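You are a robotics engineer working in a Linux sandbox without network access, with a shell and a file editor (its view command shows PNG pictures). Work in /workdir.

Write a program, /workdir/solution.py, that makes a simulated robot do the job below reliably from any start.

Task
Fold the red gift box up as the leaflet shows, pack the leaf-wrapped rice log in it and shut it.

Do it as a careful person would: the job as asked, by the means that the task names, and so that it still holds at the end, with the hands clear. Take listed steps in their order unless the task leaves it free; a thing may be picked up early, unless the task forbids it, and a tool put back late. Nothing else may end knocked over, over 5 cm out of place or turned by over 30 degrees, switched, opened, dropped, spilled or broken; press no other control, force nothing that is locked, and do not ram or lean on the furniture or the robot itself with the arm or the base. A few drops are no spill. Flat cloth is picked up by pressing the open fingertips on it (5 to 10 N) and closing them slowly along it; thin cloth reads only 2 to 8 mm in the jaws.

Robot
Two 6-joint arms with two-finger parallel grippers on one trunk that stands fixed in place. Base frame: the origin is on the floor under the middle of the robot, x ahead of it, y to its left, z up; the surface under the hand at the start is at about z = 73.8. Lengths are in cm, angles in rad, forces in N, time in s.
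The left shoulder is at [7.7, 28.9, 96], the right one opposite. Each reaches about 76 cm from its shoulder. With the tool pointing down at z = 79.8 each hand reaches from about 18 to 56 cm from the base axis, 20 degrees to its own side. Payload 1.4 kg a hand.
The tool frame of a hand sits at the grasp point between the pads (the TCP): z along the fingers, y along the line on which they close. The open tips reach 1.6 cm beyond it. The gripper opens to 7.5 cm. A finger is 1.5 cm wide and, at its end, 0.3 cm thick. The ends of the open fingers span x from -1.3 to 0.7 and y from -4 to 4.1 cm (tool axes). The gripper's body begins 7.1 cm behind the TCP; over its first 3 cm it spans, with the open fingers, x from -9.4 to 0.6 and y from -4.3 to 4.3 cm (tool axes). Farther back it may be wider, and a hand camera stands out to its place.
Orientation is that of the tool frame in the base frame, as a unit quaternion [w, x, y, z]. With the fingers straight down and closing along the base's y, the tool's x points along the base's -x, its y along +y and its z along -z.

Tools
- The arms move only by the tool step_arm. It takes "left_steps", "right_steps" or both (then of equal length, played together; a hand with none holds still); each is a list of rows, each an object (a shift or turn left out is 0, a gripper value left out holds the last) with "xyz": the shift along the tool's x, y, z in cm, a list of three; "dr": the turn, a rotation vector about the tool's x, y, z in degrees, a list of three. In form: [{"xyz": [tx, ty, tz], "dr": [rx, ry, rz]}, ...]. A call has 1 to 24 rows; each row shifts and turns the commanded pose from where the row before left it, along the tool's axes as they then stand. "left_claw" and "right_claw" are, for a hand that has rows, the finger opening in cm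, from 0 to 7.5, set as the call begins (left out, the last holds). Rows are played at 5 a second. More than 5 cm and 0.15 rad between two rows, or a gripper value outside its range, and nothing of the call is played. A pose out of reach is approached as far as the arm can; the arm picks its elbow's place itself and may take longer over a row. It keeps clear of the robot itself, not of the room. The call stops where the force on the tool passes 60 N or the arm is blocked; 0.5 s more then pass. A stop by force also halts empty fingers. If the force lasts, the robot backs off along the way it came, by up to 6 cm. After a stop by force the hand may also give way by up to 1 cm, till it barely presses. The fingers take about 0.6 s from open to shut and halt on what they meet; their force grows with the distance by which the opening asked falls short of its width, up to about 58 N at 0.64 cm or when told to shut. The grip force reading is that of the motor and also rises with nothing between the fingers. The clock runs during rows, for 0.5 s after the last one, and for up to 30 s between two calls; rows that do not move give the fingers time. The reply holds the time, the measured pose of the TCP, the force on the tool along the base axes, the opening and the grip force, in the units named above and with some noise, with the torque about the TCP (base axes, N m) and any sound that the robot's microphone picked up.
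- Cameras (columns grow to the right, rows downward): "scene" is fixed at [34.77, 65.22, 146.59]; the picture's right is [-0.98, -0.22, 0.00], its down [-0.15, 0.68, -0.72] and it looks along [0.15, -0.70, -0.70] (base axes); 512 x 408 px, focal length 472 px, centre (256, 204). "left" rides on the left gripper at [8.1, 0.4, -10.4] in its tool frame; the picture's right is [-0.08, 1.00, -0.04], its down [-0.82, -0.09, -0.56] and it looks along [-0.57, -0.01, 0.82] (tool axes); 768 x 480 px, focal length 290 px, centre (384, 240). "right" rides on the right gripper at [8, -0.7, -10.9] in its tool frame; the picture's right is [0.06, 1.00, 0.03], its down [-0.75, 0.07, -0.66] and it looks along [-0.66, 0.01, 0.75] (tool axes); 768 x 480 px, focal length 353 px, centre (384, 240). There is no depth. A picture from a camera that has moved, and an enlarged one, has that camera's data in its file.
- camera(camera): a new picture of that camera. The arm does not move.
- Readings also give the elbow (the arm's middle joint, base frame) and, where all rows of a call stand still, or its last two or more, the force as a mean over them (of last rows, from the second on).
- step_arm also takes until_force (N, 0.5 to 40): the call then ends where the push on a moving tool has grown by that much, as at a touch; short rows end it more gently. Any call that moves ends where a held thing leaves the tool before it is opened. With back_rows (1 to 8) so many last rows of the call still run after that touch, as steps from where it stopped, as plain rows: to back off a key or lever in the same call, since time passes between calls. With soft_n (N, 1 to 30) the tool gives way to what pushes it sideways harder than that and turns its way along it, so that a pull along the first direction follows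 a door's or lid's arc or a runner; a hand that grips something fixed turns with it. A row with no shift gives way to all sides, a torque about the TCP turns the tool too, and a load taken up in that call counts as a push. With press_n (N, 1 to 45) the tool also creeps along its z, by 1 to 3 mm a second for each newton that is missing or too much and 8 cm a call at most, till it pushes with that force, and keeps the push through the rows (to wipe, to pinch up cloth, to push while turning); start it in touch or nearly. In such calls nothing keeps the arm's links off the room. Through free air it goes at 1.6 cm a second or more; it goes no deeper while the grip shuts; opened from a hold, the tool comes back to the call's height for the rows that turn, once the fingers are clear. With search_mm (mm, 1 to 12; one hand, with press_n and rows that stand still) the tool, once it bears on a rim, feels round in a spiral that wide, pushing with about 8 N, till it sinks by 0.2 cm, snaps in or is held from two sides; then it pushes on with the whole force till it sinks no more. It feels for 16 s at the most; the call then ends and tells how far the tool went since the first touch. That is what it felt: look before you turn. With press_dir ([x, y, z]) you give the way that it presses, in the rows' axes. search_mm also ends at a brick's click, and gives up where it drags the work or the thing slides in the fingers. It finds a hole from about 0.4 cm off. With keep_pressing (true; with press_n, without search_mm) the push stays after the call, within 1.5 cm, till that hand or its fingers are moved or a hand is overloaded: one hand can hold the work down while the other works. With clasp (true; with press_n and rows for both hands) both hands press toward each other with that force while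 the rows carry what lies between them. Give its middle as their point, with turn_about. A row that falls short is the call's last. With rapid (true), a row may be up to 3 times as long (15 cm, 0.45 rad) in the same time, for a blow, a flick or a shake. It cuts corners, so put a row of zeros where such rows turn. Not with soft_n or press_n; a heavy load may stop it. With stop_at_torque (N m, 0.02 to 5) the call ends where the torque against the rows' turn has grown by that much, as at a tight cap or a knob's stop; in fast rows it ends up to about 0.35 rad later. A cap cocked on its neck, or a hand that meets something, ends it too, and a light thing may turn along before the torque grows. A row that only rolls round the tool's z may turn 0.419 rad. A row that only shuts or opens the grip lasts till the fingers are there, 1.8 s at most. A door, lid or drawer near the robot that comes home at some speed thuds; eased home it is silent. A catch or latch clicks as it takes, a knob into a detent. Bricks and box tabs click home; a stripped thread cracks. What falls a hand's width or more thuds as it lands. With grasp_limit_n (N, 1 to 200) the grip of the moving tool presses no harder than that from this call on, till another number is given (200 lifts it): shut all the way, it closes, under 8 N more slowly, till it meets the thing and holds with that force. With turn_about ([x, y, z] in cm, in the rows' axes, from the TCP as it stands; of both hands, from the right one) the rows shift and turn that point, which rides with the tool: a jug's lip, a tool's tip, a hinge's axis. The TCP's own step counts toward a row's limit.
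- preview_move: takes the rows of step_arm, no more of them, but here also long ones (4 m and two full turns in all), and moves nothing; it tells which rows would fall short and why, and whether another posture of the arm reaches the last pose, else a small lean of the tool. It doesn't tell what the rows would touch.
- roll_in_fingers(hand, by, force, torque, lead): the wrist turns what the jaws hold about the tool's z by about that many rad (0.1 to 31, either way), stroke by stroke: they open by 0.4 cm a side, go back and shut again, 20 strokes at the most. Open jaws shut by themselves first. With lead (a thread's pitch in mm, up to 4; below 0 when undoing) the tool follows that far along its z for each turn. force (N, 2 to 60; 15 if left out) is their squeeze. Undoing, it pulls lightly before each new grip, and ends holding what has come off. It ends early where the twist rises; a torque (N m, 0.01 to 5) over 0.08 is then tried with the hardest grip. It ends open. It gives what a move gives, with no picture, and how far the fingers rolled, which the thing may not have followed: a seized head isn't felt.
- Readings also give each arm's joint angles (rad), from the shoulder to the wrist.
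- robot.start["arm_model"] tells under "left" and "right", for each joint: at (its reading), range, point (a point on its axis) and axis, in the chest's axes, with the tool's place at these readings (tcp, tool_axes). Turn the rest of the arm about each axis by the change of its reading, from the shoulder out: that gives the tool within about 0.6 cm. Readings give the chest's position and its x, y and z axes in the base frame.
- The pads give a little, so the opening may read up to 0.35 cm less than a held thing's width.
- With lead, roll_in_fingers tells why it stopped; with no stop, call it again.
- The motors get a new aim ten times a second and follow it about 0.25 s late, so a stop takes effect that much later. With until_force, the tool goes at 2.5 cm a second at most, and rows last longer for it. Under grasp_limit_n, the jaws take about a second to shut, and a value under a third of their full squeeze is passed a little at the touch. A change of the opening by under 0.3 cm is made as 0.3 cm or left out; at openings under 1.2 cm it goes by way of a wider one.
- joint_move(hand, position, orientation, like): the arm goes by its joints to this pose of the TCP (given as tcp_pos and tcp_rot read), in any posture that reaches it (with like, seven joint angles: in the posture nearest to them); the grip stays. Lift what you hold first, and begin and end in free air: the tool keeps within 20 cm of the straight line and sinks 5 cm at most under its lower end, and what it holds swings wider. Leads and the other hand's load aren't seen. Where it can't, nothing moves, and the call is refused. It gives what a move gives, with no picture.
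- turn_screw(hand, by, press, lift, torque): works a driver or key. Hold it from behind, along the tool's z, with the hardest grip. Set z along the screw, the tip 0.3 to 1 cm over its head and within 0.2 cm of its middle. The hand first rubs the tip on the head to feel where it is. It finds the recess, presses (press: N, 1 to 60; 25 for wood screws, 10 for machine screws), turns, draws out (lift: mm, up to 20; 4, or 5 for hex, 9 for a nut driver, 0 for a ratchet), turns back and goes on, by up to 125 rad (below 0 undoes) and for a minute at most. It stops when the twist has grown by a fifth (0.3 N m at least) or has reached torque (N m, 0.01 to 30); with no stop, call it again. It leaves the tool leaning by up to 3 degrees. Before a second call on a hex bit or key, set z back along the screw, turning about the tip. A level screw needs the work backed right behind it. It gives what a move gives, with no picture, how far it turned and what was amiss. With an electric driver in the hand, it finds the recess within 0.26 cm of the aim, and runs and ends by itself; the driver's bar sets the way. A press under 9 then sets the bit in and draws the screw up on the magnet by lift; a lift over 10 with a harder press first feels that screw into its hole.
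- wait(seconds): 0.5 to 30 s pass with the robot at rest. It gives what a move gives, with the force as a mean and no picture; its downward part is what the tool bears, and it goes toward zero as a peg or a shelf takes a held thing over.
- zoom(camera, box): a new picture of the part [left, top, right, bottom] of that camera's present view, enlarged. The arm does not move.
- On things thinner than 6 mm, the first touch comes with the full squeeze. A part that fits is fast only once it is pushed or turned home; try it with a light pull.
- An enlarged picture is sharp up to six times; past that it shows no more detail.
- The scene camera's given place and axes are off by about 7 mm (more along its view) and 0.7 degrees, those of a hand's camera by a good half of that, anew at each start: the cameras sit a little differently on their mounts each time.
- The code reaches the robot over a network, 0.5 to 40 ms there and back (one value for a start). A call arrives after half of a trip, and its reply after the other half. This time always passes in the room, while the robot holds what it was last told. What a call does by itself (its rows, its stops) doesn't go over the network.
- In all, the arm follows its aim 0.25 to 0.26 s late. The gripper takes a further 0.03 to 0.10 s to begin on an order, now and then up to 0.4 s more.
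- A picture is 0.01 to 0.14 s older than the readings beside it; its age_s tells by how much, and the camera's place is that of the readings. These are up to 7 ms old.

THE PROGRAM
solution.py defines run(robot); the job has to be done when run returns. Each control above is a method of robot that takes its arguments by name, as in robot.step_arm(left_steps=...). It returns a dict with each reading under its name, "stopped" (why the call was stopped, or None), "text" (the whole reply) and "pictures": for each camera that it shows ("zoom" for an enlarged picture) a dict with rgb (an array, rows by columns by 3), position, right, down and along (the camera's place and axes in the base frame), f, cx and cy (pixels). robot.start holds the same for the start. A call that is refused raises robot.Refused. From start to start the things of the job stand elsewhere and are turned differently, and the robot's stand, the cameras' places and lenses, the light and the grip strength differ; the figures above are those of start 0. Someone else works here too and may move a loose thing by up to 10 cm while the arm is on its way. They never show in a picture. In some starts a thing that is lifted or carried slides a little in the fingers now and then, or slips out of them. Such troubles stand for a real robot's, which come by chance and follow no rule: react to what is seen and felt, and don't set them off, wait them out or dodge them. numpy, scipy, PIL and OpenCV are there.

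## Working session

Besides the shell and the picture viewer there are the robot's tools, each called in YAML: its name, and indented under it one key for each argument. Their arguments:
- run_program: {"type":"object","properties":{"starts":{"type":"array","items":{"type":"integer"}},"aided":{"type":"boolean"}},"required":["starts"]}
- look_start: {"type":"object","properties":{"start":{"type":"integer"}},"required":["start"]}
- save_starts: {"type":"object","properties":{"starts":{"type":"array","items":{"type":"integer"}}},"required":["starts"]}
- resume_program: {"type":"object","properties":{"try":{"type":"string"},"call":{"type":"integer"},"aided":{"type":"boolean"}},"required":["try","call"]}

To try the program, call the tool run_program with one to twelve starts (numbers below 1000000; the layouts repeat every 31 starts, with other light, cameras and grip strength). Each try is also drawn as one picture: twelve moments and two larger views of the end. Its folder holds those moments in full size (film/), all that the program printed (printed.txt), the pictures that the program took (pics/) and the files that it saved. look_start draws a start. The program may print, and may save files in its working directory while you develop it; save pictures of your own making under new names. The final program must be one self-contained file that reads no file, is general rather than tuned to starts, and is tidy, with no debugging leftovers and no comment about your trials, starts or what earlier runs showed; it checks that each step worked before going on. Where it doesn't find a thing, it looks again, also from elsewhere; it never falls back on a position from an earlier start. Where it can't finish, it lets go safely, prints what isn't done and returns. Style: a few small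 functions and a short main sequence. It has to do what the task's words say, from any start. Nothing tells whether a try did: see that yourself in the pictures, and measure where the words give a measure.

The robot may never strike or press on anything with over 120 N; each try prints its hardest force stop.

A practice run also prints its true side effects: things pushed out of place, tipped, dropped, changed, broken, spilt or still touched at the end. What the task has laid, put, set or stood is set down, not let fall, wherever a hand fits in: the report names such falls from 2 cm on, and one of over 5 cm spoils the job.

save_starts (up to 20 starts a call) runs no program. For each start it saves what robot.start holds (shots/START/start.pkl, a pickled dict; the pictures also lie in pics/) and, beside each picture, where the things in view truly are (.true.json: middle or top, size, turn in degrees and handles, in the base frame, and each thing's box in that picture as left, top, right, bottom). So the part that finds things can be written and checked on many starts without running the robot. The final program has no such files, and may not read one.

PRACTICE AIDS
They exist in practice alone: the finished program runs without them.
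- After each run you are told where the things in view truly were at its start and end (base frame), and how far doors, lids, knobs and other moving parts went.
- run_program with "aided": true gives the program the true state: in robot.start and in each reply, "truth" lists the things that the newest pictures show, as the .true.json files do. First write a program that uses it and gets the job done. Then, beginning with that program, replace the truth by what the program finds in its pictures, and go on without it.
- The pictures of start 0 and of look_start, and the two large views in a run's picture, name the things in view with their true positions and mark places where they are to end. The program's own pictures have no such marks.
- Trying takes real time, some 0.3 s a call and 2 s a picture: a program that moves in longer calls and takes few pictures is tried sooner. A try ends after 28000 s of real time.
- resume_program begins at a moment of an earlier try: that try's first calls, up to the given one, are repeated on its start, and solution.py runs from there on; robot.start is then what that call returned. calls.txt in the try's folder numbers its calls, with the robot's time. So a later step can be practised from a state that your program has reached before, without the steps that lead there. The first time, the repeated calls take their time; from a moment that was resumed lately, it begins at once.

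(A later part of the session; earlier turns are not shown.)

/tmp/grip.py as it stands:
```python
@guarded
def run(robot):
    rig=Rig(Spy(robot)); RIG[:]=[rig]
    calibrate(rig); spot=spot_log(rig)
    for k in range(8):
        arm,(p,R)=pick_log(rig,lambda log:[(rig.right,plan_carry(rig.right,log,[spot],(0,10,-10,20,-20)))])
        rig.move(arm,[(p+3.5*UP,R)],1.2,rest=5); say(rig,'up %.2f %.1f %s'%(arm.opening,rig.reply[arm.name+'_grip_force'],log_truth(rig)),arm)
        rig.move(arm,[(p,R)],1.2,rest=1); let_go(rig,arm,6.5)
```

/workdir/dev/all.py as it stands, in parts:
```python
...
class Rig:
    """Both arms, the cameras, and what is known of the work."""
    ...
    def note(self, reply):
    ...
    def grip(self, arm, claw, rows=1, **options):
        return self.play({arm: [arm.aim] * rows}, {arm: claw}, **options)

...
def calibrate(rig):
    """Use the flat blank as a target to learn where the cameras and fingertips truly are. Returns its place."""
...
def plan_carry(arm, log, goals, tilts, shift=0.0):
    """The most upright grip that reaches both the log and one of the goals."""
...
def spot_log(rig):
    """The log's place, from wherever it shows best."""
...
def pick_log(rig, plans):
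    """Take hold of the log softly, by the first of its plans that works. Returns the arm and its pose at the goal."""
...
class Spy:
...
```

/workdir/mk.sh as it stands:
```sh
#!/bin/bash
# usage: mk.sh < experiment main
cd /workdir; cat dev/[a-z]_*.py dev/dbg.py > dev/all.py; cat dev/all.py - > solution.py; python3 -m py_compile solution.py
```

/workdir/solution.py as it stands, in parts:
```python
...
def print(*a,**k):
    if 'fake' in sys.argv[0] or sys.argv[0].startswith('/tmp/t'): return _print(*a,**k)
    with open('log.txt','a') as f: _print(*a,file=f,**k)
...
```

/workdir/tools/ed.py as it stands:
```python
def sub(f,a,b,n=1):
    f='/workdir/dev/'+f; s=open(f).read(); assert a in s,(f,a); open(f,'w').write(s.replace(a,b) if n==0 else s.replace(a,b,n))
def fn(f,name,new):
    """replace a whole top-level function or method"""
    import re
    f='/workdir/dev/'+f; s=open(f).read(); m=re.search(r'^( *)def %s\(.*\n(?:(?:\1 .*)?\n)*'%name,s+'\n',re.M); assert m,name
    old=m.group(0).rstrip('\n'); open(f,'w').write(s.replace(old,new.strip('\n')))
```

```bash
cd /workdir && for s in 8 11 39; do echo == $s; cut -c1-170 runs/096_start$s/log.txt; done; cat runs/096_start8/printed.txt | head; ls runs/096_start8 | head -20
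```

```text
== 8
grip 4.25/5.0 #57 up 4.25 5.4 log [54.4, -7.1, 79.7] t19 tip [54.24 -7.16  4.16] aim [54.84 -6.75  5.05] F [-2. -0. -2.] box [33.5, 9.3, 74.0] 5 t0 
grip 4.27/4.4 #71 up 4.27 4.6 log [54.6, -6.5, 78.9] t2 tip [54.6  -7.1   3.66] aim [55.49 -6.81  5.25] F [ 2.  2. -3.] box [33.5, 9.3, 74.0] 5 t0 
grip 4.37/2.6 #85 up 4.37 2.4 log [54.5, -6.5, 79.0] t1 tip [54.49 -7.13  3.61] aim [55.51 -6.8   5.26] F [ 1.  1. -4.] box [33.5, 9.3, 74.0] 5 t0 
grip 4.34/2.7 #99 up 4.34 2.5 log [54.5, -6.6, 78.8] t2 tip [54.51 -7.19  3.41] aim [55.47 -6.76  5.23] F [-1. -1. -4.] box [33.5, 9.3, 74.0] 5 t0 
grip 4.34/3.8 #113 up 4.32 3.1 log [54.8, -6.5, 78.7] t2 tip [54.52 -7.13  3.55] aim [55.45 -6.84  5.11] F [-0.  0. -3.] box [33.5, 9.3, 74.0] 5 t0 
grip 4.06/14.1 #127 up 3.74 5.2 log [54.7, -6.7, 78.5] t1 tip [54.47 -7.18  3.44] aim [55.46 -6.73  5.27] F [-0. -0. -4.] box [33.5, 9.3, 74.0] 5 t0 
grip 3.94/4.9 #155 up 3.72 5.8 log [54.4, -6.5, 78.5] t4 tip [54.47 -6.94  3.8 ] aim [55.42 -6.65  5.21] F [ 2. -0. -2.] box [33.5, 9.3, 74.0] 5 t0 
grip 3.84/4.9 #175 up 3.82 3.5 log [54.3, -6.7, 78.7] t1 tip [54.54 -7.24  3.51] aim [55.47 -6.72  5.27] F [ 0.  0. -4.] box [33.5, 9.3, 74.0] 5 t0 
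== 11
grip 4.38/4.4 #49 up 4.38 3.5 log [52.0, -12.9, 79.1] t2 tip [ 51.46 -12.71   3.5 ] aim [ 52.17 -12.33   5.01] F [ 2.  0. -4.] box [40.0, 15.8, 74.1] -2 t0 
grip 4.13/16.9 #63 up 3.93 6.7 log [51.9, -13.3, 78.9] t1 tip [ 51.51 -12.84   3.67] aim [ 52.24 -12.54   5.04] F [ 0.  0. -4.] box [40.0, 15.8, 74.1] -2 t0 
grip 4.06/2.8 #77 up 4.06 2.8 log [51.9, -12.8, 79.1] t2 tip [ 51.36 -12.59   3.56] aim [ 52.14 -12.29   5.01] F [ 0. -1. -4.] box [40.0, 15.8, 74.1] -2 t0 
grip 4.02/3.2 #91 up 4.02 3.0 log [52.0, -12.9, 79.0] t1 tip [ 51.5  -12.74   3.54] aim [ 52.18 -12.37   5.03] F [ 1. -0. -4.] box [40.0, 15.8, 74.1] -2 t0 
grip 3.95/5.6 #105 up 3.95 5.4 log [52.0, -12.9, 79.2] t2 tip [ 51.46 -12.85   3.57] aim [ 52.18 -12.38   5.04] F [-0. -1. -5.] box [40.0, 15.8, 74.1] -2 t0 
grip 3.89/10.7 #119 up 3.86 6.4 log [51.9, -13.0, 79.0] t1 tip [ 51.45 -12.8    3.59] aim [ 52.18 -12.39   5.03] F [-0. -1. -4.] box [40.0, 15.8, 74.1] -2 t0 
grip 3.89/4.9 #133 up 3.89 5.2 log [52.0, -12.9, 79.2] t2 tip [ 51.44 -12.79   3.56] aim [ 52.17 -12.37   5.02] F [-1. -0. -5.] box [40.0, 15.8, 74.1] -2 t0 
grip 3.91/4.6 #147 up 3.91 4.7 log [52.0, -12.8, 79.2] t2 tip [ 51.43 -12.84   3.62] aim [ 52.16 -12.38   5.02] F [ 0. -0. -4.] box [40.0, 15.8, 74.1] -2 t0 
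== 39
grip 4.13/8.8 #55 up 3.92 5.9 log [54.1, -6.7, 77.4] t3 tip [54.35 -6.99  3.38] aim [55.47 -6.48  5.28] F [ 3.  1. -4.] box [33.5, 9.3, 74.0] 5 t0 
grip 3.89/8.1 #75 up 3.81 5.6 log [54.0, -6.7, 76.8] t6 tip [54.19 -7.12  3.13] aim [55.46 -6.55  5.23] F [ 0.  0. -3.] box [33.5, 9.3, 74.0] 5 t0 
grip 3.78/7.5 #95 up 3.78 5.4 log [54.1, -6.6, 77.9] t7 tip [54.53 -7.07  3.35] aim [55.49 -6.57  5.27] F [ 2.  1. -4.] box [33.5, 9.3, 74.0] 5 t0 
grip 3.73/10.8 #115 up 3.75 6.0 log [54.0, -6.7, 77.6] t6 tip [54.41 -7.09  3.17] aim [55.45 -6.56  5.19] F [-0. -0. -4.] box [33.5, 9.3, 74.0] 5 t0 
grip 3.81/3.7 #135 up 3.81 2.8 log [54.1, -6.9, 76.1] t1 tip [54.42 -7.2   3.2 ] aim [55.46 -6.56  5.18] F [ 0.  0. -2.] box [33.5, 9.3, 74.0] 5 t0 
grip 3.81/3.1 #155 up 3.81 2.7 log [54.1, -6.8, 76.1] t1 tip [54.42 -7.16  3.25] aim [55.44 -6.53  5.18] F [ 1. -0. -3.] box [33.5, 9.3, 74.0] 5 t0 
grip 3.81/3.0 #175 up 3.81 3.3 log [54.1, -6.8, 76.1] t1 tip [54.36 -7.17  3.26] aim [55.47 -6.56  5.23] F [-1.  0. -3.] box [33.5, 9.3, 74.0] 5 t0 
grip 3.67/10.5 #195 up 3.70 5.5 log [54.3, -6.7, 77.6] t18 tip [54.46 -7.05  3.16] aim [55.47 -6.54  5.24] F [ 2.  0. -4.] box [33.5, 9.3, 74.0] 5 t0 
calls.txt
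film
film.png
log.txt
pics
printed.txt
solution.py
```

```bash
cd /workdir && cut -c1-200 runs/095_start*/log.txt; sed -n 1,3p runs/095_start*/calls.txt | cut -c1-300; grep -n "" runs/095_start*/calls.txt | sed -n 125,150p | cut -c1-260
```

```text
4.80:4.80/0.1 4.70:4.70/0.1 4.60:4.61/0.7 4.50:4.51/0.3 4.40:4.27/4.6 #57 up 4.27 5.1 log [54.6, -6.7, 78.8] t2 tip [54.45 -7.08  3.59] aim [55.4  -6.74  5.26] F [-0.  0. -4.] box [33.5, 9.3, 74.0] 5 
4.80:4.75/0.0 4.70:4.66/0.7 4.60:4.56/0.6 4.50:4.49/0.6 4.40:4.42/1.5    !! 79 stopped in row 1 (right hand): the held thing left the tool; the commanded pose is now the stopped in row 1 (right hand):
4.30:4.22/6.4 #84 up 4.20 6.9 log [54.6, -6.8, 79.1] t2 tip [54.49 -7.24  3.55] aim [55.42 -6.76  5.24] F [ 0. -0. -3.] box [33.5, 9.3, 74.0] 5 t0 
4.80:4.80/0.0 4.70:4.70/0.2 4.60:4.61/1.2 4.50:4.54/0.9 4.40:4.30/4.9 #106 up 4.27 4.5 log [54.7, -6.6, 78.7] t2 tip [54.46 -7.08  3.42] aim [55.4  -6.77  5.22] F [ 0.  1. -3.] box [33.5, 9.3, 74.0] 5
4.80:4.78/0.1 4.70:4.68/0.2 4.60:4.58/0.1 4.50:4.51/0.5 4.40:4.44/1.4    !! 128 stopped in row 1 (right hand): the held thing left the tool; the commanded pose is now the stopped in row 1 (right hand)
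4.30:4.25/5.7 #133 up 4.25 5.2 log [54.7, -6.7, 79.2] t2 tip [54.49 -7.14  3.71] aim [55.4  -6.71  5.26] F [ 3.  1. -3.] box [33.5, 9.3, 74.0] 5 t0 
4.80:4.80/0.1 4.70:4.70/0.1 4.60:4.61/0.4 4.50:4.51/1.2 4.40:3.91/22.1 #155 up 4.42 0.1 log [54.7, -6.9, 76.1] t0 tip [55.15 -6.99  4.37] aim [55.39 -6.73  5.23] F [ 1. -0. -1.] box [33.5, 9.3, 74.0] 
4.80:4.80/0.0 4.70:4.70/0.1 4.60:4.61/0.1 4.50:4.51/0.3 4.40:4.39/0.2 4.30:4.30/0.0 4.20:4.20/0.0 4.10:4.10/0.8 4.00:4.03/0.6    !! 185 stopped in row 1 (right hand): the held thing left the tool; the
3.90:3.82/4.7 #190 up 3.82 4.5 log [54.6, -6.8, 79.0] t2 tip [54.38 -7.17  3.41] aim [55.42 -6.74  5.26] F [-0. -0. -3.] box [33.5, 9.3, 74.0] 5 t0 
4.80:4.80/0.0 4.70:4.70/0.1 4.60:4.61/0.1 4.50:4.51/0.3 4.40:4.39/0.0 4.30:4.30/0.1 4.20:4.20/0.1 4.10:4.10/0.3 4.00:3.96/0.1 3.90:3.86/0.0 4.80:4.75/0.0 4.70:4.66/0.0 4.60:4.56/0.1 4.50:4.46/0.1 4.40
1 1.6 s step_arm
2 1.6 s camera
3 1.8 s zoom
125:125 155.8 s step_arm
126:126 156.7 s step_arm
127:127 158.0 s step_arm
128:128 159.5 s step_arm
129:129 160.2 s joint_move
130:130 160.9 s joint_move
131:131 161.6 s step_arm
132:132 164.0 s step_arm
133:133 164.0 s camera
134:134 165.5 s step_arm
135:135 166.4 s step_arm
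136:136 168.2 s step_arm
137:137 171.3 s step_arm
138:138 172.1 s joint_move
139:139 172.1 s camera
140:140 175.7 s step_arm
141:141 175.7 s camera
142:142 176.5 s step_arm
143:143 178.4 s step_arm
144:144 179.3 s step_arm
145:145 180.3 s step_arm
146:146 181.5 s step_arm
147:147 182.4 s step_arm
148:148 183.7 s step_arm
149:149 184.8 s step_arm
150:150 186.0 s step_arm
```

```bash
cd /workdir && python3 - <<'E'
import re,glob,numpy as np
s=open(glob.glob('runs/095_start*/log.txt')[0]).read()
a=np.array(re.findall(r'(\d\.\d\d):(\d\.\d\d)/(\d+\.\d)',s),float)
d=a[:,1]-a[:,0]; print(len(a)); print(a[abs(d)>0.07])
E
cut -c1-420 runs/093_start*/log.txt | head -12; tail -22 runs/093_start*/solution.py | cut -c1-220; grep -h -A14 "^def close_softly" runs/093_start*/solution.py; cut -c1-200 runs/092_start*/log.txt | head -30
```

```text
97
[[ 4.4   4.27  4.6 ]
 [ 4.3   4.22  6.4 ]
 [ 4.4   4.3   4.9 ]
 [ 4.4   3.91 22.1 ]
 [ 3.9   3.82  4.7 ]]
5.15:5.09/0.0 4.70:4.70/0.1 5.07:5.09/0.1 4.62:4.54/0.5 4.99:4.94/0.2 4.54:4.56/0.0 4.91:4.94/0.0 4.46:4.34/2.8 #55 up 4 4.32 2.7 log [54.7, -6.7, 79.3] t1 tip [54.45 -7.11  3.76] aim [55.38 -6.72  5.27] F [ 0.  2. -3.] box [33.5, 9.3, 74.0] 5 t0 
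5.15:5.21/0.0 4.70:4.70/0.0 5.07:5.09/0.0 4.62:4.61/0.1 4.99:5.02/0.0 4.54:4.51/0.4 4.91:4.92/0.1 4.46:4.44/1.1 4.83:4.85/0.0    !! 75 stopped in row 1 (right hand): the held thing left the tool; the commanded pose is now the stopped in row 1 (right hand): the held thing left the tool; the commanded pose is now the measured one
4.38:4.39/2.4 4.75:4.80/0.3 4.30:4.34/2.9 #82 up 200 4.34 2.7 log [54.6, -6.7, 79.0] t1 tip [54.46 -7.25  3.5 ] aim [55.39 -6.75  5.25] F [-0. -1. -4.] box [33.5, 9.3, 74.0] 5 t0 
5.15:5.26/0.1 4.70:4.56/0.8 5.07:5.06/0.1 4.62:4.49/0.7 4.99:4.99/0.0 4.54:4.54/0.0 4.91:4.94/0.0 4.46:4.34/0.0 4.83:4.85/0.0 4.38:4.25/0.6 4.75:4.75/0.2 4.30:4.15/0.9 4.67:4.66/0.1 4.22:4.08/1.9 4.59:4.58/0.1 4.14:4.03/2.1 4.51:4.54/0.0 4.06:4.10/1.3 4.43:4.39/0.0 3.98:3.94/9.2    !! 113 stopped in row 1 (right hand): the held thing left the tool; the commanded pose is now the stopped in row 1 (right hand): the held
#117 up 4 3.84 9.8 log [54.7, -6.7, 79.1] t2 tip [54.39 -7.14  3.47] aim [55.39 -6.77  5.24] F [-1. -0. -4.] box [33.5, 9.3, 74.0] 5 t0 
5.28:5.26/0.1 4.96:4.85/0.0 4.64:4.56/0.1 4.32:4.18/0.8 4.00:3.91/6.2 #134 up 4 3.91 6.4 log [54.7, -6.7, 78.9] t1 tip [54.38 -7.14  3.49] aim [55.38 -6.76  5.23] F [-0.  1. -4.] box [33.5, 9.3, 74.0] 5 t0 
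5.28:5.40/0.0 4.96:4.99/0.0 4.64:4.70/0.3 4.32:4.30/0.1 4.00:4.03/2.4 3.68:3.84/2.6 5.28:5.28/0.1 4.96:4.87/0.1 4.64:4.56/0.1 4.32:4.27/0.1 4.00:4.03/2.4 3.68:3.84/5.9 #167 up 4 3.82 5.1 log [54.4, -6.6, 78.9] t2 tip [54.3  -7.1   3.44] aim [55.35 -6.68  5.19] F [-2.  0. -4.] box [33.5, 9.3, 74.0] 5 t0 
5.18:5.09/0.3 4.86:4.70/0.1 4.54:4.61/0.1 4.22:4.20/0.0 3.90:3.94/2.5 3.58:3.79/6.2 #191 up 4 3.79 6.2 log [54.3, -6.8, 78.6] t2 tip [54.43 -7.3   3.3 ] aim [55.37 -6.69  5.23] F [ 0.  0. -3.] box [33.5, 9.3, 74.0] 5 t0 
5.18:5.09/0.0 4.86:4.70/0.2 4.54:4.61/0.1 4.22:4.20/0.0    !! 206 stopped in row 1 (right hand): the held thing left the tool; the commanded pose is now the stopped in row 1 (right hand): the held thing left the tool; the commanded pose is now the measured one
3.90:3.89/0.1 3.58:3.53/1.4 5.18:5.09/0.0 4.86:4.70/0.1 4.54:4.39/0.2 4.22:4.30/0.1 3.90:3.89/0.5    !! 228 stopped in row 1 (right hand): the held thing left the tool; the commanded pose is now the stopped in row 1 (right hand): the held thing left the tool; the commanded pose is now the measured one
3.58:3.58/0.0 5.18:5.09/0.2 4.86:4.68/0.0 4.54:4.37/0.0 4.22:4.08/0.2 3.90:3.79/0.1 3.58:3.48/0.1 5.18:5.28/0.0 4.86:4.87/0.0 4.54:4.58/0.0 4.22:4.27/0.0 3.90:3.98/0.1 3.58:3.67/0.1 5.18:5.28/0.1 4.86:4.87/0.0 4.54:4.58/0.0 4.22:4.27/0.1 3.90:3.98/0.0 3.58:3.60/0.6 5.18:5.28/0.0 4.86:4.99/0.0 4.54:4.39/0.1 4.22:4.30/0.0 3.90:4.01/0.4 3.58:3.60/0.1 CRASH Trouble('the log could not be gripped') [('run', 1787), ('pick_l
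        rig.robot.n+=n-pickle.load(open('/workdir/runs/'+state+'.pkl','rb'))[1]
        for arm in rig.arms: rig.anchor(arm,arm.q)
    RIG[:]=[rig]; rig.box=true_box(rig).changed(rig.off) if 0 else rig.box
    stand_by(rig); [rig.look(a) for a in rig.arms]; rig.overview(); rig.box=true_box(rig).changed(rig.off)
    survey(rig); names=[f.__name__ for f in STEPS]
    for step in STEPS[names.index(first):]:
        if not carry_out(rig,step): print('GAVE UP'); break
        save(rig,step.__name__)
        if step.__name__==last: break
def log_truth(rig):
    if not rig.robot.T: return ''
    rig.overview(); t=rig.robot.T['leaf-wrapped rice log']; return 'log %s t%d'%(t['centre'],t['tilt'])
@guarded
def run(robot):
    global LOG_SQUEEZE,WIDTHS
    rig=Rig(Spy(robot)); RIG[:]=[rig]
    calibrate(rig); spot=spot_log(rig)
    fine=[w+d for w in np.arange(4.7,3.6,-0.08) for d in (0.45,0)]
    for LOG_SQUEEZE,WIDTHS in ((4,fine),(200,fine),(4,fine),(4,np.arange(5.28,3.5,-.32)),(4,np.arange(5.28,3.5,-.32)),(4,np.arange(5.18,3.5,-.32)),(4,np.arange(5.18,3.5,-.32))):
        arm,(p,R)=pick_log(rig,lambda log:[(rig.right,plan_carry(rig.right,log,[spot],(0,10,-10,20,-20)))])
        rig.move(arm,[(p+3.5*UP,R)],1.2,rest=5); say(rig,'up %s %.2f %.1f %s'%(LOG_SQUEEZE,arm.opening,rig.reply[arm.name+'_grip_force'],log_truth(rig)),arm)
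        rig.move(arm,[(p,R)],1.2,rest=1); let_go(rig,arm,6.5)
def close_softly(rig, arm):
    """Narrow the jaws step by step until they feel the log, so that they can't dent it. Returns whether they do."""
    for opening in WIDTHS:
        rig.grip(arm, opening, grasp_limit_n=LOG_SQUEEZE); print('%.2f:%.2f/%.1f'%(opening,arm.opening,rig.reply[arm.name+'_grip_force']),end=' ')
        if rig.reply[arm.name + "_grip_force"] > 2.6:
            return True
    return False


def pick_log(rig, plans):
    """Take hold of the log softly, by the first of its plans that works. Returns the arm and its pose at the goal."""
    log = spot_log(rig)
    for _ in range(6):
        arm, grips = next((plan for plan in plans(log) if plan[1]), (None, None))
        if not grips:
#45 log grip 4.54 2.1 tip [ 51.01 -12.64   0.41] aim [ 51.17 -12.72   0.36] F [-2. -1.  1.] box [40.0, 15.8, 74.1] -2 t0 
#47 up 2 4.52 2.0 log [50.4, -18.6, 77.5] t16 tip [ 50.72 -12.86   3.45] aim [ 51.37 -12.66   4.46] F [-0.  0. -3.] box [40.0, 15.8, 74.1] -2 t0 
#58 log grip 3.87 9.3 tip [ 50.02 -18.41   0.56] aim [ 50.02 -18.5    0.39] F [ 6. -1.  0.] box [40.0, 15.8, 74.1] -2 t0 
#60 up 3 3.86 6.1 log [50.2, -18.8, 78.8] t2 tip [ 49.59 -18.71   3.25] aim [ 50.24 -18.46   4.46] F [ 2.  0. -4.] box [40.0, 15.8, 74.1] -2 t0 
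#71 log grip 3.91 4.8 tip [ 49.18 -18.68   0.35] aim [ 49.18 -18.66   0.4 ] F [ 1. -0. -0.] box [40.0, 15.8, 74.1] -2 t0 
#73 up 4.5 3.91 4.6 log [49.3, -19.0, 79.2] t2 tip [ 48.71 -18.9    3.34] aim [ 49.41 -18.62   4.46] F [ 0. -0. -3.] box [40.0, 15.8, 74.1] -2 t0 
#84 log grip 3.96 2.9 tip [ 48.47 -18.91   0.62] aim [ 48.32 -18.94   0.42] F [ 0. -1.  2.] box [40.0, 15.8, 74.1] -2 t0 
#86 up 3 3.96 3.0 log [48.5, -19.1, 78.9] t2 tip [ 47.93 -19.04   3.39] aim [ 48.55 -18.9    4.46] F [ 2. -1. -2.] box [40.0, 15.8, 74.1] -2 t0 
#97 log grip 3.90 4.7 tip [ 47.65 -19.01   0.45] aim [ 47.6  -19.01   0.42] F [2. 0. 0.] box [40.0, 15.8, 74.1] -2 t0 
#99 up 4.5 3.90 4.7 log [47.7, -19.2, 79.1] t2 tip [ 47.09 -19.09   3.37] aim [ 47.83 -18.97   4.46] F [-0.  0. -3.] box [40.0, 15.8, 74.1] -2 t0 
#110 log grip 3.83 8.0 tip [ 46.83 -19.35   0.6 ] aim [ 46.7  -19.37   0.44] F [ 6.  1. -0.] box [40.0, 15.8, 74.1] -2 t0 
#112 up 6 3.83 8.4 log [47.0, -19.5, 79.0] t2 tip [ 46.35 -19.52   3.48] aim [ 46.94 -19.33   4.46] F [ 0.  1. -4.] box [40.0, 15.8, 74.1] -2 t0 
#39 cal [55.68  8.55] -149.0  [46.67  3.  ] [ 65.31 -19.22   0.7 ] box [55.3, 8.5, 73.6] -149 t0 
[array([ 0.  , -0.03,  0.01, -0.04,  0.02, -0.01, -0.26, -0.09,  0.23, -0.22,  0.02, -0.18, -0.  ,  0.01, -0.  ]), array([-0.01, -0.02, -0.  ,  0.  , -0.02,  0.  ,  0.26,  0.09,  0.32,  0.34,  0.27, -
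#48 log grip 4.47 3.8 tip [ 68.86 -16.55   0.88] aim [ 68.8  -16.52   0.71] F [ 4.  1. -0.] box [55.3, 8.5, 73.6] -149 t0 
SAVED set_up call 54
   lag 0.6 0.1 [ 9. -0.  6.] #65 shoved [52.57  8.73] -168.2  pred 53,9 -168 box [52.1, 8.7, 73.6] -168 t0 
   lag 0.0 -3.1 [ 6. 11. -2.] #74 shoved [53.47 12.92] 165.0  pred 53,11 169 box [53.0, 12.9, 73.6] 165 t0 
   lag 0.0 -0.0 [ 4. -3.  6.] #84 shoved [48.47 14.04] 141.2  pred 48,13 140 box [48.0, 14.0, 73.6] 142 t0 
   lag 1.1 0.2 [-7.  7.  7.] #94 shoved [50.47  0.16] 115.5  pred 51,0 115 box [50.1, 0.1, 73.6] 116 t0 
   lag 1.2 -1.1 [ 4. -6. 11.] #103 shoved [47.62  4.7 ] 105.7  pred 48,4 108 box [47.2, 4.6, 73.6] 106 t0 
   lag 0.0 -2.4 [ 3.  5. -2.] #112 shoved [46.65  7.73] 90.8  pred 46,6 95 box [46.2, 7.6, 73.6] 91 t0 
[array([ 0.02, -0.03,  0.  , -0.04,  0.02,  0.01, -0.17,  0.12,  0.4 , -0.23,  0.06, -0.19,  0.  ,  0.01, -0.  ]), array([-0.02, -0.02, -0.  ,  0.01, -0.02, -0.01,  0.17, -0.12,  0.03,  0.33,  0.28, -
off [ 0.38 -0.28  0.  ]
#156 survey [46.6  7.3] 91  {} box [46.2, 7.6, 73.6] 91 t0 
SAVED lay_ready call 156
#45 log grip 4.27 7.3 tip [54.63 -7.19  0.48] aim [54.72 -7.29  0.47] F [-3. -0.  0.] box [33.5, 9.3, 74.0] 5 t0 
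#47 up 2 4.22 5.6 log [54.2, -7.1, 78.6] t2 tip [53.99 -7.53  3.03] aim [54.89 -7.19  4.62] F [ 2.  2. -3.] box [33.5, 9.3, 74.0] 5 t0 
#64 log grip 4.15 2.7 tip [54.53 -7.58  0.53] aim [54.52 -7.7   0.48] F [-3. -1.  1.] box [33.5, 9.3, 74.0] 5 t0 
#66 up 3 4.15 2.1 log [53.9, -7.5, 78.2] t2 tip [53.8  -7.92  3.  ] aim [54.7  -7.6   4.62] F [ 0.  0. -3.] box [33.5, 9.3, 74.0] 5 t0 
```

```bash
cd /workdir && cat > /tmp/grip2.py <<'E'
@guarded
def run(robot):
    global close_softly
    rig=Rig(Spy(robot)); RIG[:]=[rig]
    n=int(os.getcwd().split('start')[-1])//31
    calibrate(rig); spot=spot_log(rig)
    close_softly=lambda rig,arm: True
    arm,(p,R)=pick_log(rig,lambda log:[(rig.right,plan_carry(rig.right,log,[spot],(0,10,-10,20,-20)))])
    r=robot.preview_move(right_steps=[{"xyz":[0,0,0.1]}]); print(list(r),r['text'][:300])
    def rd(): print('%.2f/%.1f'%(arm.opening,rig.reply[arm.name+'_grip_force']),end=' ')
    M=[[(0,1),(0,4)],[(4.25,3.5)],[(4.25,200)],[(4.25,8)]][n%4]
    print(M)
    for k in range(14):
        robot.step_arm(right_steps=[{}],right_claw=7.5,grasp_limit_n=200)
        robot.step_arm(right_steps=[{}],right_claw=5.3+0.03*(k%5),grasp_limit_n=200)
        for claw,lim in M:
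            t=rig.reply['time']; rig.note(robot.step_arm(right_steps=[{}],right_claw=claw,grasp_limit_n=lim)); rd()
            for _ in range(2): rig.note(robot.wait(seconds=0.5)); rd()
            print('|',end=' ')
        for z in (-0.5,0.5): rig.note(robot.step_arm(right_steps=[{"xyz":[0,0,z]}]*4)); rd()
        print()
    robot.step_arm(right_steps=[{}],right_claw=7.5,grasp_limit_n=200)
E
./mk.sh < /tmp/grip2.py
```

```text
(no output)
```

run_program:
  starts: [8,39,70,101]
  aided: true

```text
start 8: the program ran to its end; ended at 223 s after 187 calls; force stops 0; side effects: rice log broken; the hand isn't clear of rice log; picture: runs/097_start8/film.png
truly, at the start (base frame, cm): red gift box middle [33.5, 9.3, 74.0], turned -85.0 degrees; leaf-wrapped rice log middle [54.9, -6.5, 76.1], turned -104.0 degrees; red gift box inside top [33.9, 9.3, 74.1], turned -85.0 degrees; red gift box left outer wall middle [32.4, 21.2, 74.0], turned to -0.0 degrees (shut 90.0, open 0.0); red gift box left wall top middle [32.1, 24.2, 74.0], turned to -0.0 degrees (shut 90.0, open 0.0); red gift box left inner wall middle [31.9, 27.2, 74.0], turned to -0.0 degrees (shut 90.0, open 0.0); red gift box left back ear middle [40.2, 21.0, 74.0], turned to 0.0 degrees (shut 90.0, open 0.0); red gift box left front ear middle [24.7, 19.6, 74.0], turned to -0.0 degrees (shut 90.0, open 0.0); red gift box back wall middle [41.4, 10.0, 74.0], turned to -0.0 degrees (shut 90.0, open 0.0); red gift box left lid wing middle [48.4, 21.0, 74.0], turned to 0.0 degrees (shut 90.0, open 0.0); red gift box front wall middle [25.6, 8.6, 74.0], turned to 0.0 degrees (shut 90.0, open 0.0); glass with sweet milk middle [38.2, -46.9, 77.9], turned -87.0 degrees; red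 gift box lid middle [49.2, 10.7, 74.0], turned to -0.0 degrees (shut 90.0, open 0.0); filter chamber middle [40.9, -37.7, 76.5], turned -86.0 degrees; red gift box right outer wall middle [34.5, -2.6, 74.0], turned to -0.0 degrees (shut 90.0, open 0.0); red gift box right back ear middle [42.2, -1.1, 74.0], turned to 0.0 degrees (shut 90.0, open 0.0)
truly, at the end (base frame, cm): red gift box middle [33.4, 9.4, 74.0], turned -85.0 degrees; leaf-wrapped rice log middle [48.1, -5.4, 76.1], turned -100.0 degrees; red gift box inside top [33.8, 9.4, 74.1], turned -85.0 degrees; red gift box right lid wing middle [50.2, 0.5, 74.0], turned to 0.0 degrees (shut 90.0, open 0.0); red gift box right back ear middle [42.2, -0.9, 74.0], turned to -0.0 degrees (shut 90.0, open 0.0); red gift box lid middle [49.2, 10.8, 74.0], turned to 0.0 degrees (shut 90.0, open 0.0); red gift box tuck flap middle [56.6, 11.5, 74.0], turned to -0.0 degrees (shut 90.0, open 0.0); red gift box right inner wall middle [35.1, -8.6, 74.0], turned to -0.0 degrees (shut 90.0, open 0.0); red gift box right wall top middle [34.8, -5.6, 74.0], turned to -0.0 degrees (shut 90.0, open 0.0); red gift box right outer wall middle [34.5, -2.5, 74.0], turned to 0.0 degrees (shut 90.0, open 0.0); red gift box back wall middle [41.4, 10.1, 74.0], turned to -0.0 degrees (shut 90.0, open 0.0); red gift box left inner wall middle [31.8, 27.4, 74.0], turned to -0.0 degrees (shut 90.0, open 0.0); red gift box left wall top middle [32.1, 24.4, 74.0], turned to -0.0 degrees (shut 90.0, open 0.0); red gift box right front ear middle [26.7, -2.3, 74.0], turned to 0.0 degrees (shut 90.0, open 0.0); red gift box left outer wall middle [32.4, 21.3, 74.0], turned to 0.0 degrees (shut 90.0, open 0.0); red gift box left front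 ear middle [24.7, 19.7, 74.0], turned to 0.0 degrees (shut 90.0, open 0.0)
truly, parts that move: red gift box left outer wall turns from 90 (shut) to 0 (open) degrees: -0 at the start, -0 to -0 on the way, 0 at the end; red gift box left wall top turns from 90 (shut) to 0 (open) degrees: -0 at the start, -0 to -0 on the way, -0 at the end; red gift box left inner wall turns from 90 (shut) to 0 (open) degrees: -0 at the start, -0 to -0 on the way, -0 at the end; red gift box left back ear turns from 90 (shut) to 0 (open) degrees: 0 at the start, 0 to 0 on the way, 0 at the end; red gift box left front ear turns from 90 (shut) to 0 (open) degrees: -0 at the start, -0 to -0 on the way, 0 at the end; red gift box back wall turns from 90 (shut) to 0 (open) degrees: -0 at the start, -0 to -0 on the way, -0 at the end; red gift box left lid wing turns from 90 (shut) to 0 (open) degrees: 0 at the start, 0 to 0 on the way, 0 at the end; red gift box front wall turns from 90 (shut) to 0 (open) degrees: 0 at the start, 0 to 0 on the way, 0 at the end

start 39: the program ran to its end; ended at 181 s after 151 calls; force stops 0; side effects: the hand isn't clear of rice log; picture: runs/097_start39/film.png
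truly, at the start (base frame, cm): red gift box middle [33.5, 9.3, 74.0], turned -85.0 degrees; leaf-wrapped rice log middle [54.9, -6.5, 76.1], turned -104.0 degrees; red gift box inside top [33.9, 9.3, 74.1], turned -85.0 degrees; glass with sweet milk middle [38.2, -46.9, 77.9], turned -87.0 degrees; red gift box left front ear middle [24.7, 19.6, 74.0], turned to -0.0 degrees (shut 90.0, open 0.0); red gift box left outer wall middle [32.4, 21.2, 74.0], turned to -0.0 degrees (shut 90.0, open 0.0); filter chamber middle [40.9, -37.7, 76.5], turned -86.0 degrees; red gift box left wall top middle [32.1, 24.2, 74.0], turned to -0.0 degrees (shut 90.0, open 0.0); red gift box front wall middle [25.6, 8.6, 74.0], turned to 0.0 degrees (shut 90.0, open 0.0); red gift box left inner wall middle [31.9, 27.2, 74.0], turned to -0.0 degrees (shut 90.0, open 0.0); red gift box left back ear middle [40.2, 21.0, 74.0], turned to 0.0 degrees (shut 90.0, open 0.0); red gift box back wall middle [41.4, 10.0, 74.0], turned to -0.0 degrees (shut 90.0, open 0.0); red gift box right front ear middle [26.7, -2.4, 74.0], turned to -0.0 degrees (shut 90.0, open 0.0); red gift box left lid wing middle [48.4, 21.0, 74.0], turned to 0.0 degrees (shut 90.0, open 0.0); red gift box right outer wall middle [34.5, -2.6, 74.0], turned to -0.0 degrees (shut 90.0, open 0.0); red gift box lid middle [49.2, 10.7, 74.0], turned to -0.0 degrees (shut 90.0, open 0.0)
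truly, at the end (base frame, cm): red gift box middle [33.5, 9.3, 74.0], turned -85.0 degrees; leaf-wrapped rice log middle [52.9, -5.2, 76.1], turned -100.0 degrees; red gift box inside top [33.9, 9.3, 74.1], turned -85.0 degrees; red gift box right lid wing middle [50.2, 0.3, 74.0], turned to 0.0 degrees (shut 90.0, open 0.0); red gift box tuck flap middle [56.7, 11.3, 74.0], turned to -0.0 degrees (shut 90.0, open 0.0); red gift box right back ear middle [42.2, -1.1, 74.0], turned to 0.0 degrees (shut 90.0, open 0.0); red gift box lid middle [49.2, 10.7, 74.0], turned to -0.0 degrees (shut 90.0, open 0.0); red gift box back wall middle [41.4, 10.0, 74.0], turned to -0.0 degrees (shut 90.0, open 0.0); gift box leaflet middle [74.5, 13.7, 87.2], turned -91.0 degrees; red gift box right inner wall middle [35.1, -8.7, 74.0], turned to -0.0 degrees (shut 90.0, open 0.0); red gift box right wall top middle [34.8, -5.7, 74.0], turned to -0.0 degrees (shut 90.0, open 0.0); red gift box right outer wall middle [34.5, -2.6, 74.0], turned to -0.0 degrees (shut 90.0, open 0.0); red gift box left inner wall middle [31.9, 27.2, 74.0], turned to -0.0 degrees (shut 90.0, open 0.0); red gift box left wall top middle [32.1, 24.2, 74.0], turned to -0.0 degrees (shut 90.0, open 0.0); red gift box left outer wall middle [32.4, 21.2, 74.0], turned to -0.0 degrees (shut 90.0, open 0.0); red gift box left front ear middle [24.7, 19.6, 74.0], turned to -0.0 degrees (shut 90.0, open 0.0)
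truly, parts that move: red gift box left front ear turns from 90 (shut) to 0 (open) degrees: -0 at the start, -0 to -0 on the way, -0 at the end; red gift box left outer wall turns from 90 (shut) to 0 (open) degrees: -0 at the start, -0 to -0 on the way, -0 at the end; red gift box left wall top turns from 90 (shut) to 0 (open) degrees: -0 at the start, -0 to -0 on the way, -0 at the end; red gift box front wall turns from 90 (shut) to 0 (open) degrees: 0 at the start, 0 to 0 on the way, 0 at the end; red gift box left inner wall turns from 90 (shut) to 0 (open) degrees: -0 at the start, -0 to -0 on the way, -0 at the end; red gift box left back ear turns from 90 (shut) to 0 (open) degrees: 0 at the start, 0 to 0 on the way, 0 at the end; red gift box back wall turns from 90 (shut) to 0 (open) degrees: -0 at the start, -0 to -0 on the way, -0 at the end; red gift box right front ear turns from 90 (shut) to 0 (open) degrees: -0 at the start, -0 to -0 on the way, -0 at the end

start 70: the program ran to its end; ended at 171 s after 153 calls; force stops 0; side effects: rice log broken; the hand isn't clear of rice log; picture: runs/097_start70/film.png
truly, at the start (base frame, cm): red gift box middle [33.5, 9.3, 74.0], turned -85.0 degrees; leaf-wrapped rice log middle [54.9, -6.5, 76.1], turned -104.0 degrees; red gift box inside top [33.9, 9.3, 74.1], turned -85.0 degrees; glass with sweet milk middle [38.2, -46.9, 77.9], turned -87.0 degrees; red gift box left outer wall middle [32.4, 21.2, 74.0], turned to -0.0 degrees (shut 90.0, open 0.0); red gift box left wall top middle [32.1, 24.2, 74.0], turned to -0.0 degrees (shut 90.0, open 0.0); red gift box left back ear middle [40.2, 21.0, 74.0], turned to 0.0 degrees (shut 90.0, open 0.0); red gift box left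 inner wall middle [31.9, 27.2, 74.0], turned to -0.0 degrees (shut 90.0, open 0.0); filter chamber middle [40.9, -37.7, 76.5], turned -86.0 degrees; red gift box left front ear middle [24.7, 19.6, 74.0], turned to -0.0 degrees (shut 90.0, open 0.0); red gift box back wall middle [41.4, 10.0, 74.0], turned to -0.0 degrees (shut 90.0, open 0.0); red gift box left lid wing middle [48.4, 21.0, 74.0], turned to 0.0 degrees (shut 90.0, open 0.0); red gift box front wall middle [25.6, 8.6, 74.0], turned to 0.0 degrees (shut 90.0, open 0.0); filter plate middle [52.2, -42.5, 74.9], turned -86.0 degrees; red gift box lid middle [49.2, 10.7, 74.0], turned to -0.0 degrees (shut 90.0, open 0.0); coffee serving tray middle [52.2, -61.8, 75.0], turned -34.0 degrees
truly, at the end (base frame, cm): red gift box middle [33.5, 9.3, 74.0], turned -85.0 degrees; leaf-wrapped rice log middle [54.1, -6.7, 76.1], turned -104.0 degrees; red gift box inside top [33.9, 9.3, 74.1], turned -85.0 degrees; red gift box right lid wing middle [50.2, 0.3, 74.0], turned to 0.0 degrees (shut 90.0, open 0.0); red gift box right back ear middle [42.2, -1.1, 74.0], turned to 0.0 degrees (shut 90.0, open 0.0); red gift box tuck flap middle [56.7, 11.3, 74.0], turned to -0.0 degrees (shut 90.0, open 0.0); red gift box lid middle [49.2, 10.7, 74.0], turned to -0.0 degrees (shut 90.0, open 0.0); red gift box right inner wall middle [35.1, -8.7, 74.0], turned to -0.0 degrees (shut 90.0, open 0.0); red gift box right wall top middle [34.8, -5.7, 74.0], turned to -0.0 degrees (shut 90.0, open 0.0); red gift box right outer wall middle [34.5, -2.6, 74.0], turned to -0.0 degrees (shut 90.0, open 0.0); red gift box back wall middle [41.4, 10.0, 74.0], turned to -0.0 degrees (shut 90.0, open 0.0); red gift box left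 wall top middle [32.1, 24.2, 74.0], turned to -0.0 degrees (shut 90.0, open 0.0); red gift box left inner wall middle [31.9, 27.2, 74.0], turned to -0.0 degrees (shut 90.0, open 0.0); red gift box left outer wall middle [32.4, 21.2, 74.0], turned to -0.0 degrees (shut 90.0, open 0.0); red gift box left front ear middle [24.7, 19.6, 74.0], turned to -0.0 degrees (shut 90.0, open 0.0); red gift box right front ear middle [26.7, -2.4, 74.0], turned to -0.0 degrees (shut 90.0, open 0.0)
truly, parts that move: red gift box left outer wall turns from 90 (shut) to 0 (open) degrees: -0 at the start, -0 to -0 on the way, -0 at the end; red gift box left wall top turns from 90 (shut) to 0 (open) degrees: -0 at the start, -0 to -0 on the way, -0 at the end; red gift box left back ear turns from 90 (shut) to 0 (open) degrees: 0 at the start, 0 to 0 on the way, 0 at the end; red gift box left inner wall turns from 90 (shut) to 0 (open) degrees: -0 at the start, -0 to -0 on the way, -0 at the end; red gift box left front ear turns from 90 (shut) to 0 (open) degrees: -0 at the start, -0 to -0 on the way, -0 at the end; red gift box back wall turns from 90 (shut) to 0 (open) degrees: -0 at the start, -0 to -0 on the way, -0 at the end; red gift box left lid wing turns from 90 (shut) to 0 (open) degrees: 0 at the start, 0 to 0 on the way, 0 at the end; red gift box front wall turns from 90 (shut) to 0 (open) degrees: 0 at the start, 0 to 0 on the way, 0 at the end

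start 101: the program ran to its end; ended at 171 s after 145 calls; force stops 0; side effects: rice log broken; the hand isn't clear of rice log; picture: runs/097_start101/film.png
truly, at the start (base frame, cm): red gift box middle [33.5, 9.3, 74.0], turned -85.0 degrees; leaf-wrapped rice log middle [54.9, -6.5, 76.1], turned -104.0 degrees; red gift box inside top [33.9, 9.3, 74.1], turned -85.0 degrees; red gift box left wall top middle [32.1, 24.2, 74.0], turned to -0.0 degrees (shut 90.0, open 0.0); red gift box left outer wall middle [32.4, 21.2, 74.0], turned to -0.0 degrees (shut 90.0, open 0.0); red gift box left inner wall middle [31.9, 27.2, 74.0], turned to -0.0 degrees (shut 90.0, open 0.0); red gift box right inner wall middle [35.1, -8.7, 74.0], turned to -0.0 degrees (shut 90.0, open 0.0); red gift box right wall top middle [34.8, -5.7, 74.0], turned to -0.0 degrees (shut 90.0, open 0.0); red gift box left back ear middle [40.2, 21.0, 74.0], turned to 0.0 degrees (shut 90.0, open 0.0); red gift box left front ear middle [24.7, 19.6, 74.0], turned to -0.0 degrees (shut 90.0, open 0.0); red gift box right outer wall middle [34.5, -2.6, 74.0], turned to -0.0 degrees (shut 90.0, open 0.0); red gift box right front ear middle [26.7, -2.4, 74.0], turned to -0.0 degrees (shut 90.0, open 0.0); red gift box right back ear middle [42.2, -1.1, 74.0], turned to 0.0 degrees (shut 90.0, open 0.0); red gift box back wall middle [41.4, 10.0, 74.0], turned to -0.0 degrees (shut 90.0, open 0.0); red gift box left lid wing middle [48.4, 21.0, 74.0], turned to 0.0 degrees (shut 90.0, open 0.0); red gift box front wall middle [25.6, 8.6, 74.0], turned to 0.0 degrees (shut 90.0, open 0.0)
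truly, at the end (base frame, cm): red gift box middle [33.5, 9.3, 74.0], turned -85.0 degrees; leaf-wrapped rice log middle [54.7, -6.5, 76.1], turned -103.0 degrees; red gift box inside top [33.9, 9.3, 74.1], turned -85.0 degrees; red gift box right lid wing middle [50.2, 0.3, 74.0], turned to 0.0 degrees (shut 90.0, open 0.0); red gift box right back ear middle [42.2, -1.1, 74.0], turned to 0.0 degrees (shut 90.0, open 0.0); red gift box tuck flap middle [56.7, 11.3, 74.0], turned to -0.0 degrees (shut 90.0, open 0.0); red gift box lid middle [49.2, 10.7, 74.0], turned to -0.0 degrees (shut 90.0, open 0.0); red gift box right inner wall middle [35.1, -8.7, 74.0], turned to -0.0 degrees (shut 90.0, open 0.0); red gift box right wall top middle [34.8, -5.7, 74.0], turned to -0.0 degrees (shut 90.0, open 0.0); red gift box right outer wall middle [34.5, -2.6, 74.0], turned to -0.0 degrees (shut 90.0, open 0.0); red gift box back wall middle [41.4, 10.0, 74.0], turned to -0.0 degrees (shut 90.0, open 0.0); red gift box left inner wall middle [31.9, 27.2, 74.0], turned to -0.0 degrees (shut 90.0, open 0.0); red gift box left wall top middle [32.1, 24.2, 74.0], turned to -0.0 degrees (shut 90.0, open 0.0); red gift box left lid wing middle [48.4, 21.0, 74.0], turned to 0.0 degrees (shut 90.0, open 0.0); red gift box left front ear middle [24.7, 19.6, 74.0], turned to -0.0 degrees (shut 90.0, open 0.0); gift box leaflet middle [74.5, 13.7, 87.2], turned -91.0 degrees
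truly, parts that move: red gift box left wall top turns from 90 (shut) to 0 (open) degrees: -0 at the start, -0 to -0 on the way, -0 at the end; red gift box left outer wall turns from 90 (shut) to 0 (open) degrees: -0 at the start, -0 to -0 on the way, -0 at the end; red gift box left inner wall turns from 90 (shut) to 0 (open) degrees: -0 at the start, -0 to -0 on the way, -0 at the end; red gift box right inner wall turns from 90 (shut) to 0 (open) degrees: -0 at the start, -0 to -0 on the way, -0 at the end; red gift box right wall top turns from 90 (shut) to 0 (open) degrees: -0 at the start, -0 to -0 on the way, -0 at the end; red gift box left back ear turns from 90 (shut) to 0 (open) degrees: 0 at the start, 0 to 0 on the way, 0 at the end; red gift box left front ear turns from 90 (shut) to 0 (open) degrees: -0 at the start, -0 to -0 on the way, -0 at the end; red gift box right outer wall turns from 90 (shut) to 0 (open) degrees: -0 at the start, -0 to -0 on the way, -0 at the end
```

```bash
cd /workdir && for s in 8 39 70 101; do echo == $s; cut -c1-250 runs/097_start$s/log.txt; done
```

```text
== 8
['stopped', 'text', 'every row is in reach', 'truth', 'pictures'] every row is in reach
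[(0, 1), (0, 4)]
4.37/2.2 4.37/2.1 4.37/2.2 | 4.37/3.0 4.37/2.5 4.37/2.1 | 4.22/4.0 4.22/6.0 
4.37/2.4 4.37/2.8 4.37/2.4 | 4.37/2.9 4.37/2.0 4.15/4.3 | 4.20/6.2 4.20/6.1 
4.42/1.7 4.42/1.2 4.42/1.2 | 3.98/0.6 4.03/5.3 4.03/5.9 | 4.03/5.7 4.03/5.6 
4.22/1.6 4.22/1.6 4.22/2.2 | 4.18/1.8 4.18/2.1 4.18/2.0 | 4.18/2.4 4.18/2.8 
4.08/5.1 3.82/0.5 3.77/4.7 | 3.72/5.6 3.72/5.7 3.72/5.9 | 3.72/5.7 3.72/5.0 
3.84/2.2 3.84/2.7 3.84/2.1 | 3.65/5.4 3.65/5.7 3.65/5.5 | 3.65/4.7 3.65/5.2 
3.84/1.8 3.84/1.6 3.84/1.4 | 3.60/5.1 3.60/5.8 3.60/5.8 | 3.60/4.7 3.60/4.4 
3.82/1.0 3.82/0.9 3.82/1.1 | 3.48/3.0 3.53/5.8 3.53/5.7 | 3.53/5.0 3.53/5.2 
3.65/2.3 3.65/2.2 3.65/2.5 | 3.50/6.4 3.50/5.8 3.50/6.5 | 3.50/5.9 3.50/5.7 
3.65/2.2 3.65/1.9 3.65/2.2 | 3.50/6.9 3.50/7.1 3.50/6.7 | 3.50/6.1 3.50/6.4 
3.72/0.9 3.72/1.6 3.72/1.2 | 3.46/5.9 3.46/5.9 3.46/6.0 | 3.46/5.7 3.46/5.4 
3.60/2.0 3.60/1.6 3.60/2.0 | 3.41/6.1 3.43/6.0 3.43/6.3 | 3.41/5.5 3.41/6.7 
3.62/0.7 3.62/1.2 3.62/1.1 | 3.31/19.3 3.38/6.6 3.36/5.7 | 3.36/5.6 3.36/6.0 
3.58/1.0 3.58/1.0 3.58/1.7 | 3.34/6.5 3.36/7.0 3.36/6.9 | 3.36/6.9 3.36/7.2 
== 39
['stopped', 'text', 'every row is in reach', 'truth', 'pictures'] every row is in reach
[(4.25, 3.5)]
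4.13/8.4 4.13/8.8 4.13/8.7 | 4.13/8.5 4.13/8.3 
4.13/8.3 4.13/7.7 4.13/8.3 | 4.13/8.0 4.13/8.0 
4.21/2.8 4.21/3.3 4.21/3.3 | 4.21/3.6 4.21/3.7 
4.21/3.6 4.21/3.5 4.21/3.6 | 4.21/3.4 4.21/3.2 
4.27/1.9 4.27/2.5 4.27/2.1 | 4.27/1.9 4.27/1.5 
4.13/8.9 4.13/9.0 4.13/8.7 | 4.13/8.5 4.13/8.5 
4.21/3.8 4.21/3.7 4.21/3.1 | 4.21/3.4 4.21/3.2 
4.29/1.7 4.29/1.7 4.29/1.7 | 4.29/1.9 4.29/2.1 
4.27/1.8 4.27/2.3 4.27/2.0 | 4.27/2.2 4.27/2.7 
4.27/2.5 4.27/2.0 4.27/2.0 | 4.27/2.5 4.27/2.1 
4.16/8.3 4.13/7.6 4.13/7.4 | 4.13/7.4 4.13/7.0 
4.16/4.1 4.13/3.3 4.13/3.5 | 4.13/2.9 4.10/3.0 
4.13/1.6 4.13/1.5 4.13/1.8 | 4.13/2.3 4.13/1.0 
4.16/1.5 4.16/1.0 4.16/1.1 | 4.19/1.9 4.16/0.9 
== 70
['stopped', 'text', 'every row is in reach', 'truth', 'pictures'] every row is in reach
[(4.25, 200)]
4.21/0.0 4.21/0.1 4.21/0.1 | 4.21/0.0 4.21/0.1 
4.29/0.0 4.29/0.1 4.29/0.0 | 4.29/0.1 4.29/0.1 
4.29/0.1 4.29/0.1 4.29/0.0 | 4.29/0.1 4.29/0.0 
4.29/0.1 4.29/0.1 4.29/0.0 | 4.29/0.0 4.29/0.1 
4.29/0.0 4.29/0.1 4.29/0.1 | 4.29/0.1 4.29/0.0 
4.29/0.1 4.29/0.1 4.29/0.1 | 4.29/0.1 4.29/0.1 
4.29/0.0 4.29/0.1 4.29/0.0 | 4.29/0.1 4.29/0.1 
4.29/0.6 4.29/0.1 4.29/0.0 | 4.29/0.4 4.29/0.1 
4.29/0.1 4.29/0.0 4.29/0.1 | 4.29/0.0 4.29/0.0 
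4.29/0.1 4.29/0.1 4.29/0.1 | 4.29/0.1 4.29/0.1 
4.29/0.0 4.29/0.1 4.29/0.1 | 4.29/0.1 4.29/0.1 
4.29/0.0 4.29/0.0 4.29/0.1 | 4.29/0.1 4.29/0.0 
4.29/0.0 4.29/0.0 4.29/0.0 | 4.29/0.1 4.29/0.0 
4.29/0.0 4.29/0.0 4.29/0.0 | 4.29/0.0 4.29/0.1 
== 101
['stopped', 'text', 'every row is in reach', 'truth', 'pictures'] every row is in reach
[(4.25, 8)]
4.26/0.1 4.26/0.2 4.26/0.1 | 4.26/0.1 4.26/0.1 
4.15/0.0 4.15/0.0 4.15/0.1 | 4.15/0.0 4.15/0.1 
4.18/0.0 4.18/0.1 4.18/0.0 | 4.18/0.1 4.18/0.0 
4.18/0.1 4.18/0.0 4.18/0.2 | 4.21/0.3 4.18/0.1 
4.38/0.1 4.38/0.1 4.38/0.1 | 4.38/0.0 4.38/0.2 
4.29/0.1 4.29/0.0 4.29/0.1 | 4.29/0.0 4.29/0.0 
4.38/0.1 4.38/0.1 4.38/0.1 | 4.38/0.0 4.38/0.2 
4.18/0.0 4.18/0.0 4.18/0.0 | 4.21/0.1 4.18/0.0 
4.23/0.1 4.23/0.1 4.23/0.1 | 4.23/0.1 4.23/0.1 
4.41/0.0 4.41/0.0 4.41/0.1 | 4.41/0.0 4.41/0.0 
4.29/0.2 4.29/0.1 4.29/0.0 | 4.29/0.0 4.29/0.0 
4.29/0.1 4.29/0.1 4.29/0.1 | 4.29/0.1 4.29/0.0 
4.41/0.1 4.41/0.1 4.41/0.0 | 4.41/0.1 4.41/0.0 
4.21/0.1 4.21/0.1 4.21/0.0 | 4.21/0.1 4.21/0.1 
```

```bash
cd /workdir && python3 - <<'E'
import sys; sys.path.insert(0,'tools')
from ed import *
fn('e_moves.py','close_softly','''
def close_softly(rig, arm):
    """Narrow the jaws slowly, and only to just under the log's width, so that they can't dent it. Returns whether they hold it."""
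    for opening in np.arange(4.4, 3.85, -0.08):
        rig.grip(arm, opening, int(4 * (arm.opening - 4)), grasp_limit_n=5); print('%.2f:%.2f/%.1f'%(opening,arm.opening,rig.reply[arm.name+'_grip_force']),end=' ')
        if rig.reply[arm.name + "_grip_force"] > 3.2:
            return True
        rig.grip(arm, opening + 1.1, 3)
    return False
''')
E
sed -i 's/range(8)/range(12)/' /tmp/grip.py; ./mk.sh < /tmp/grip.py
```

```text
(no output)
```

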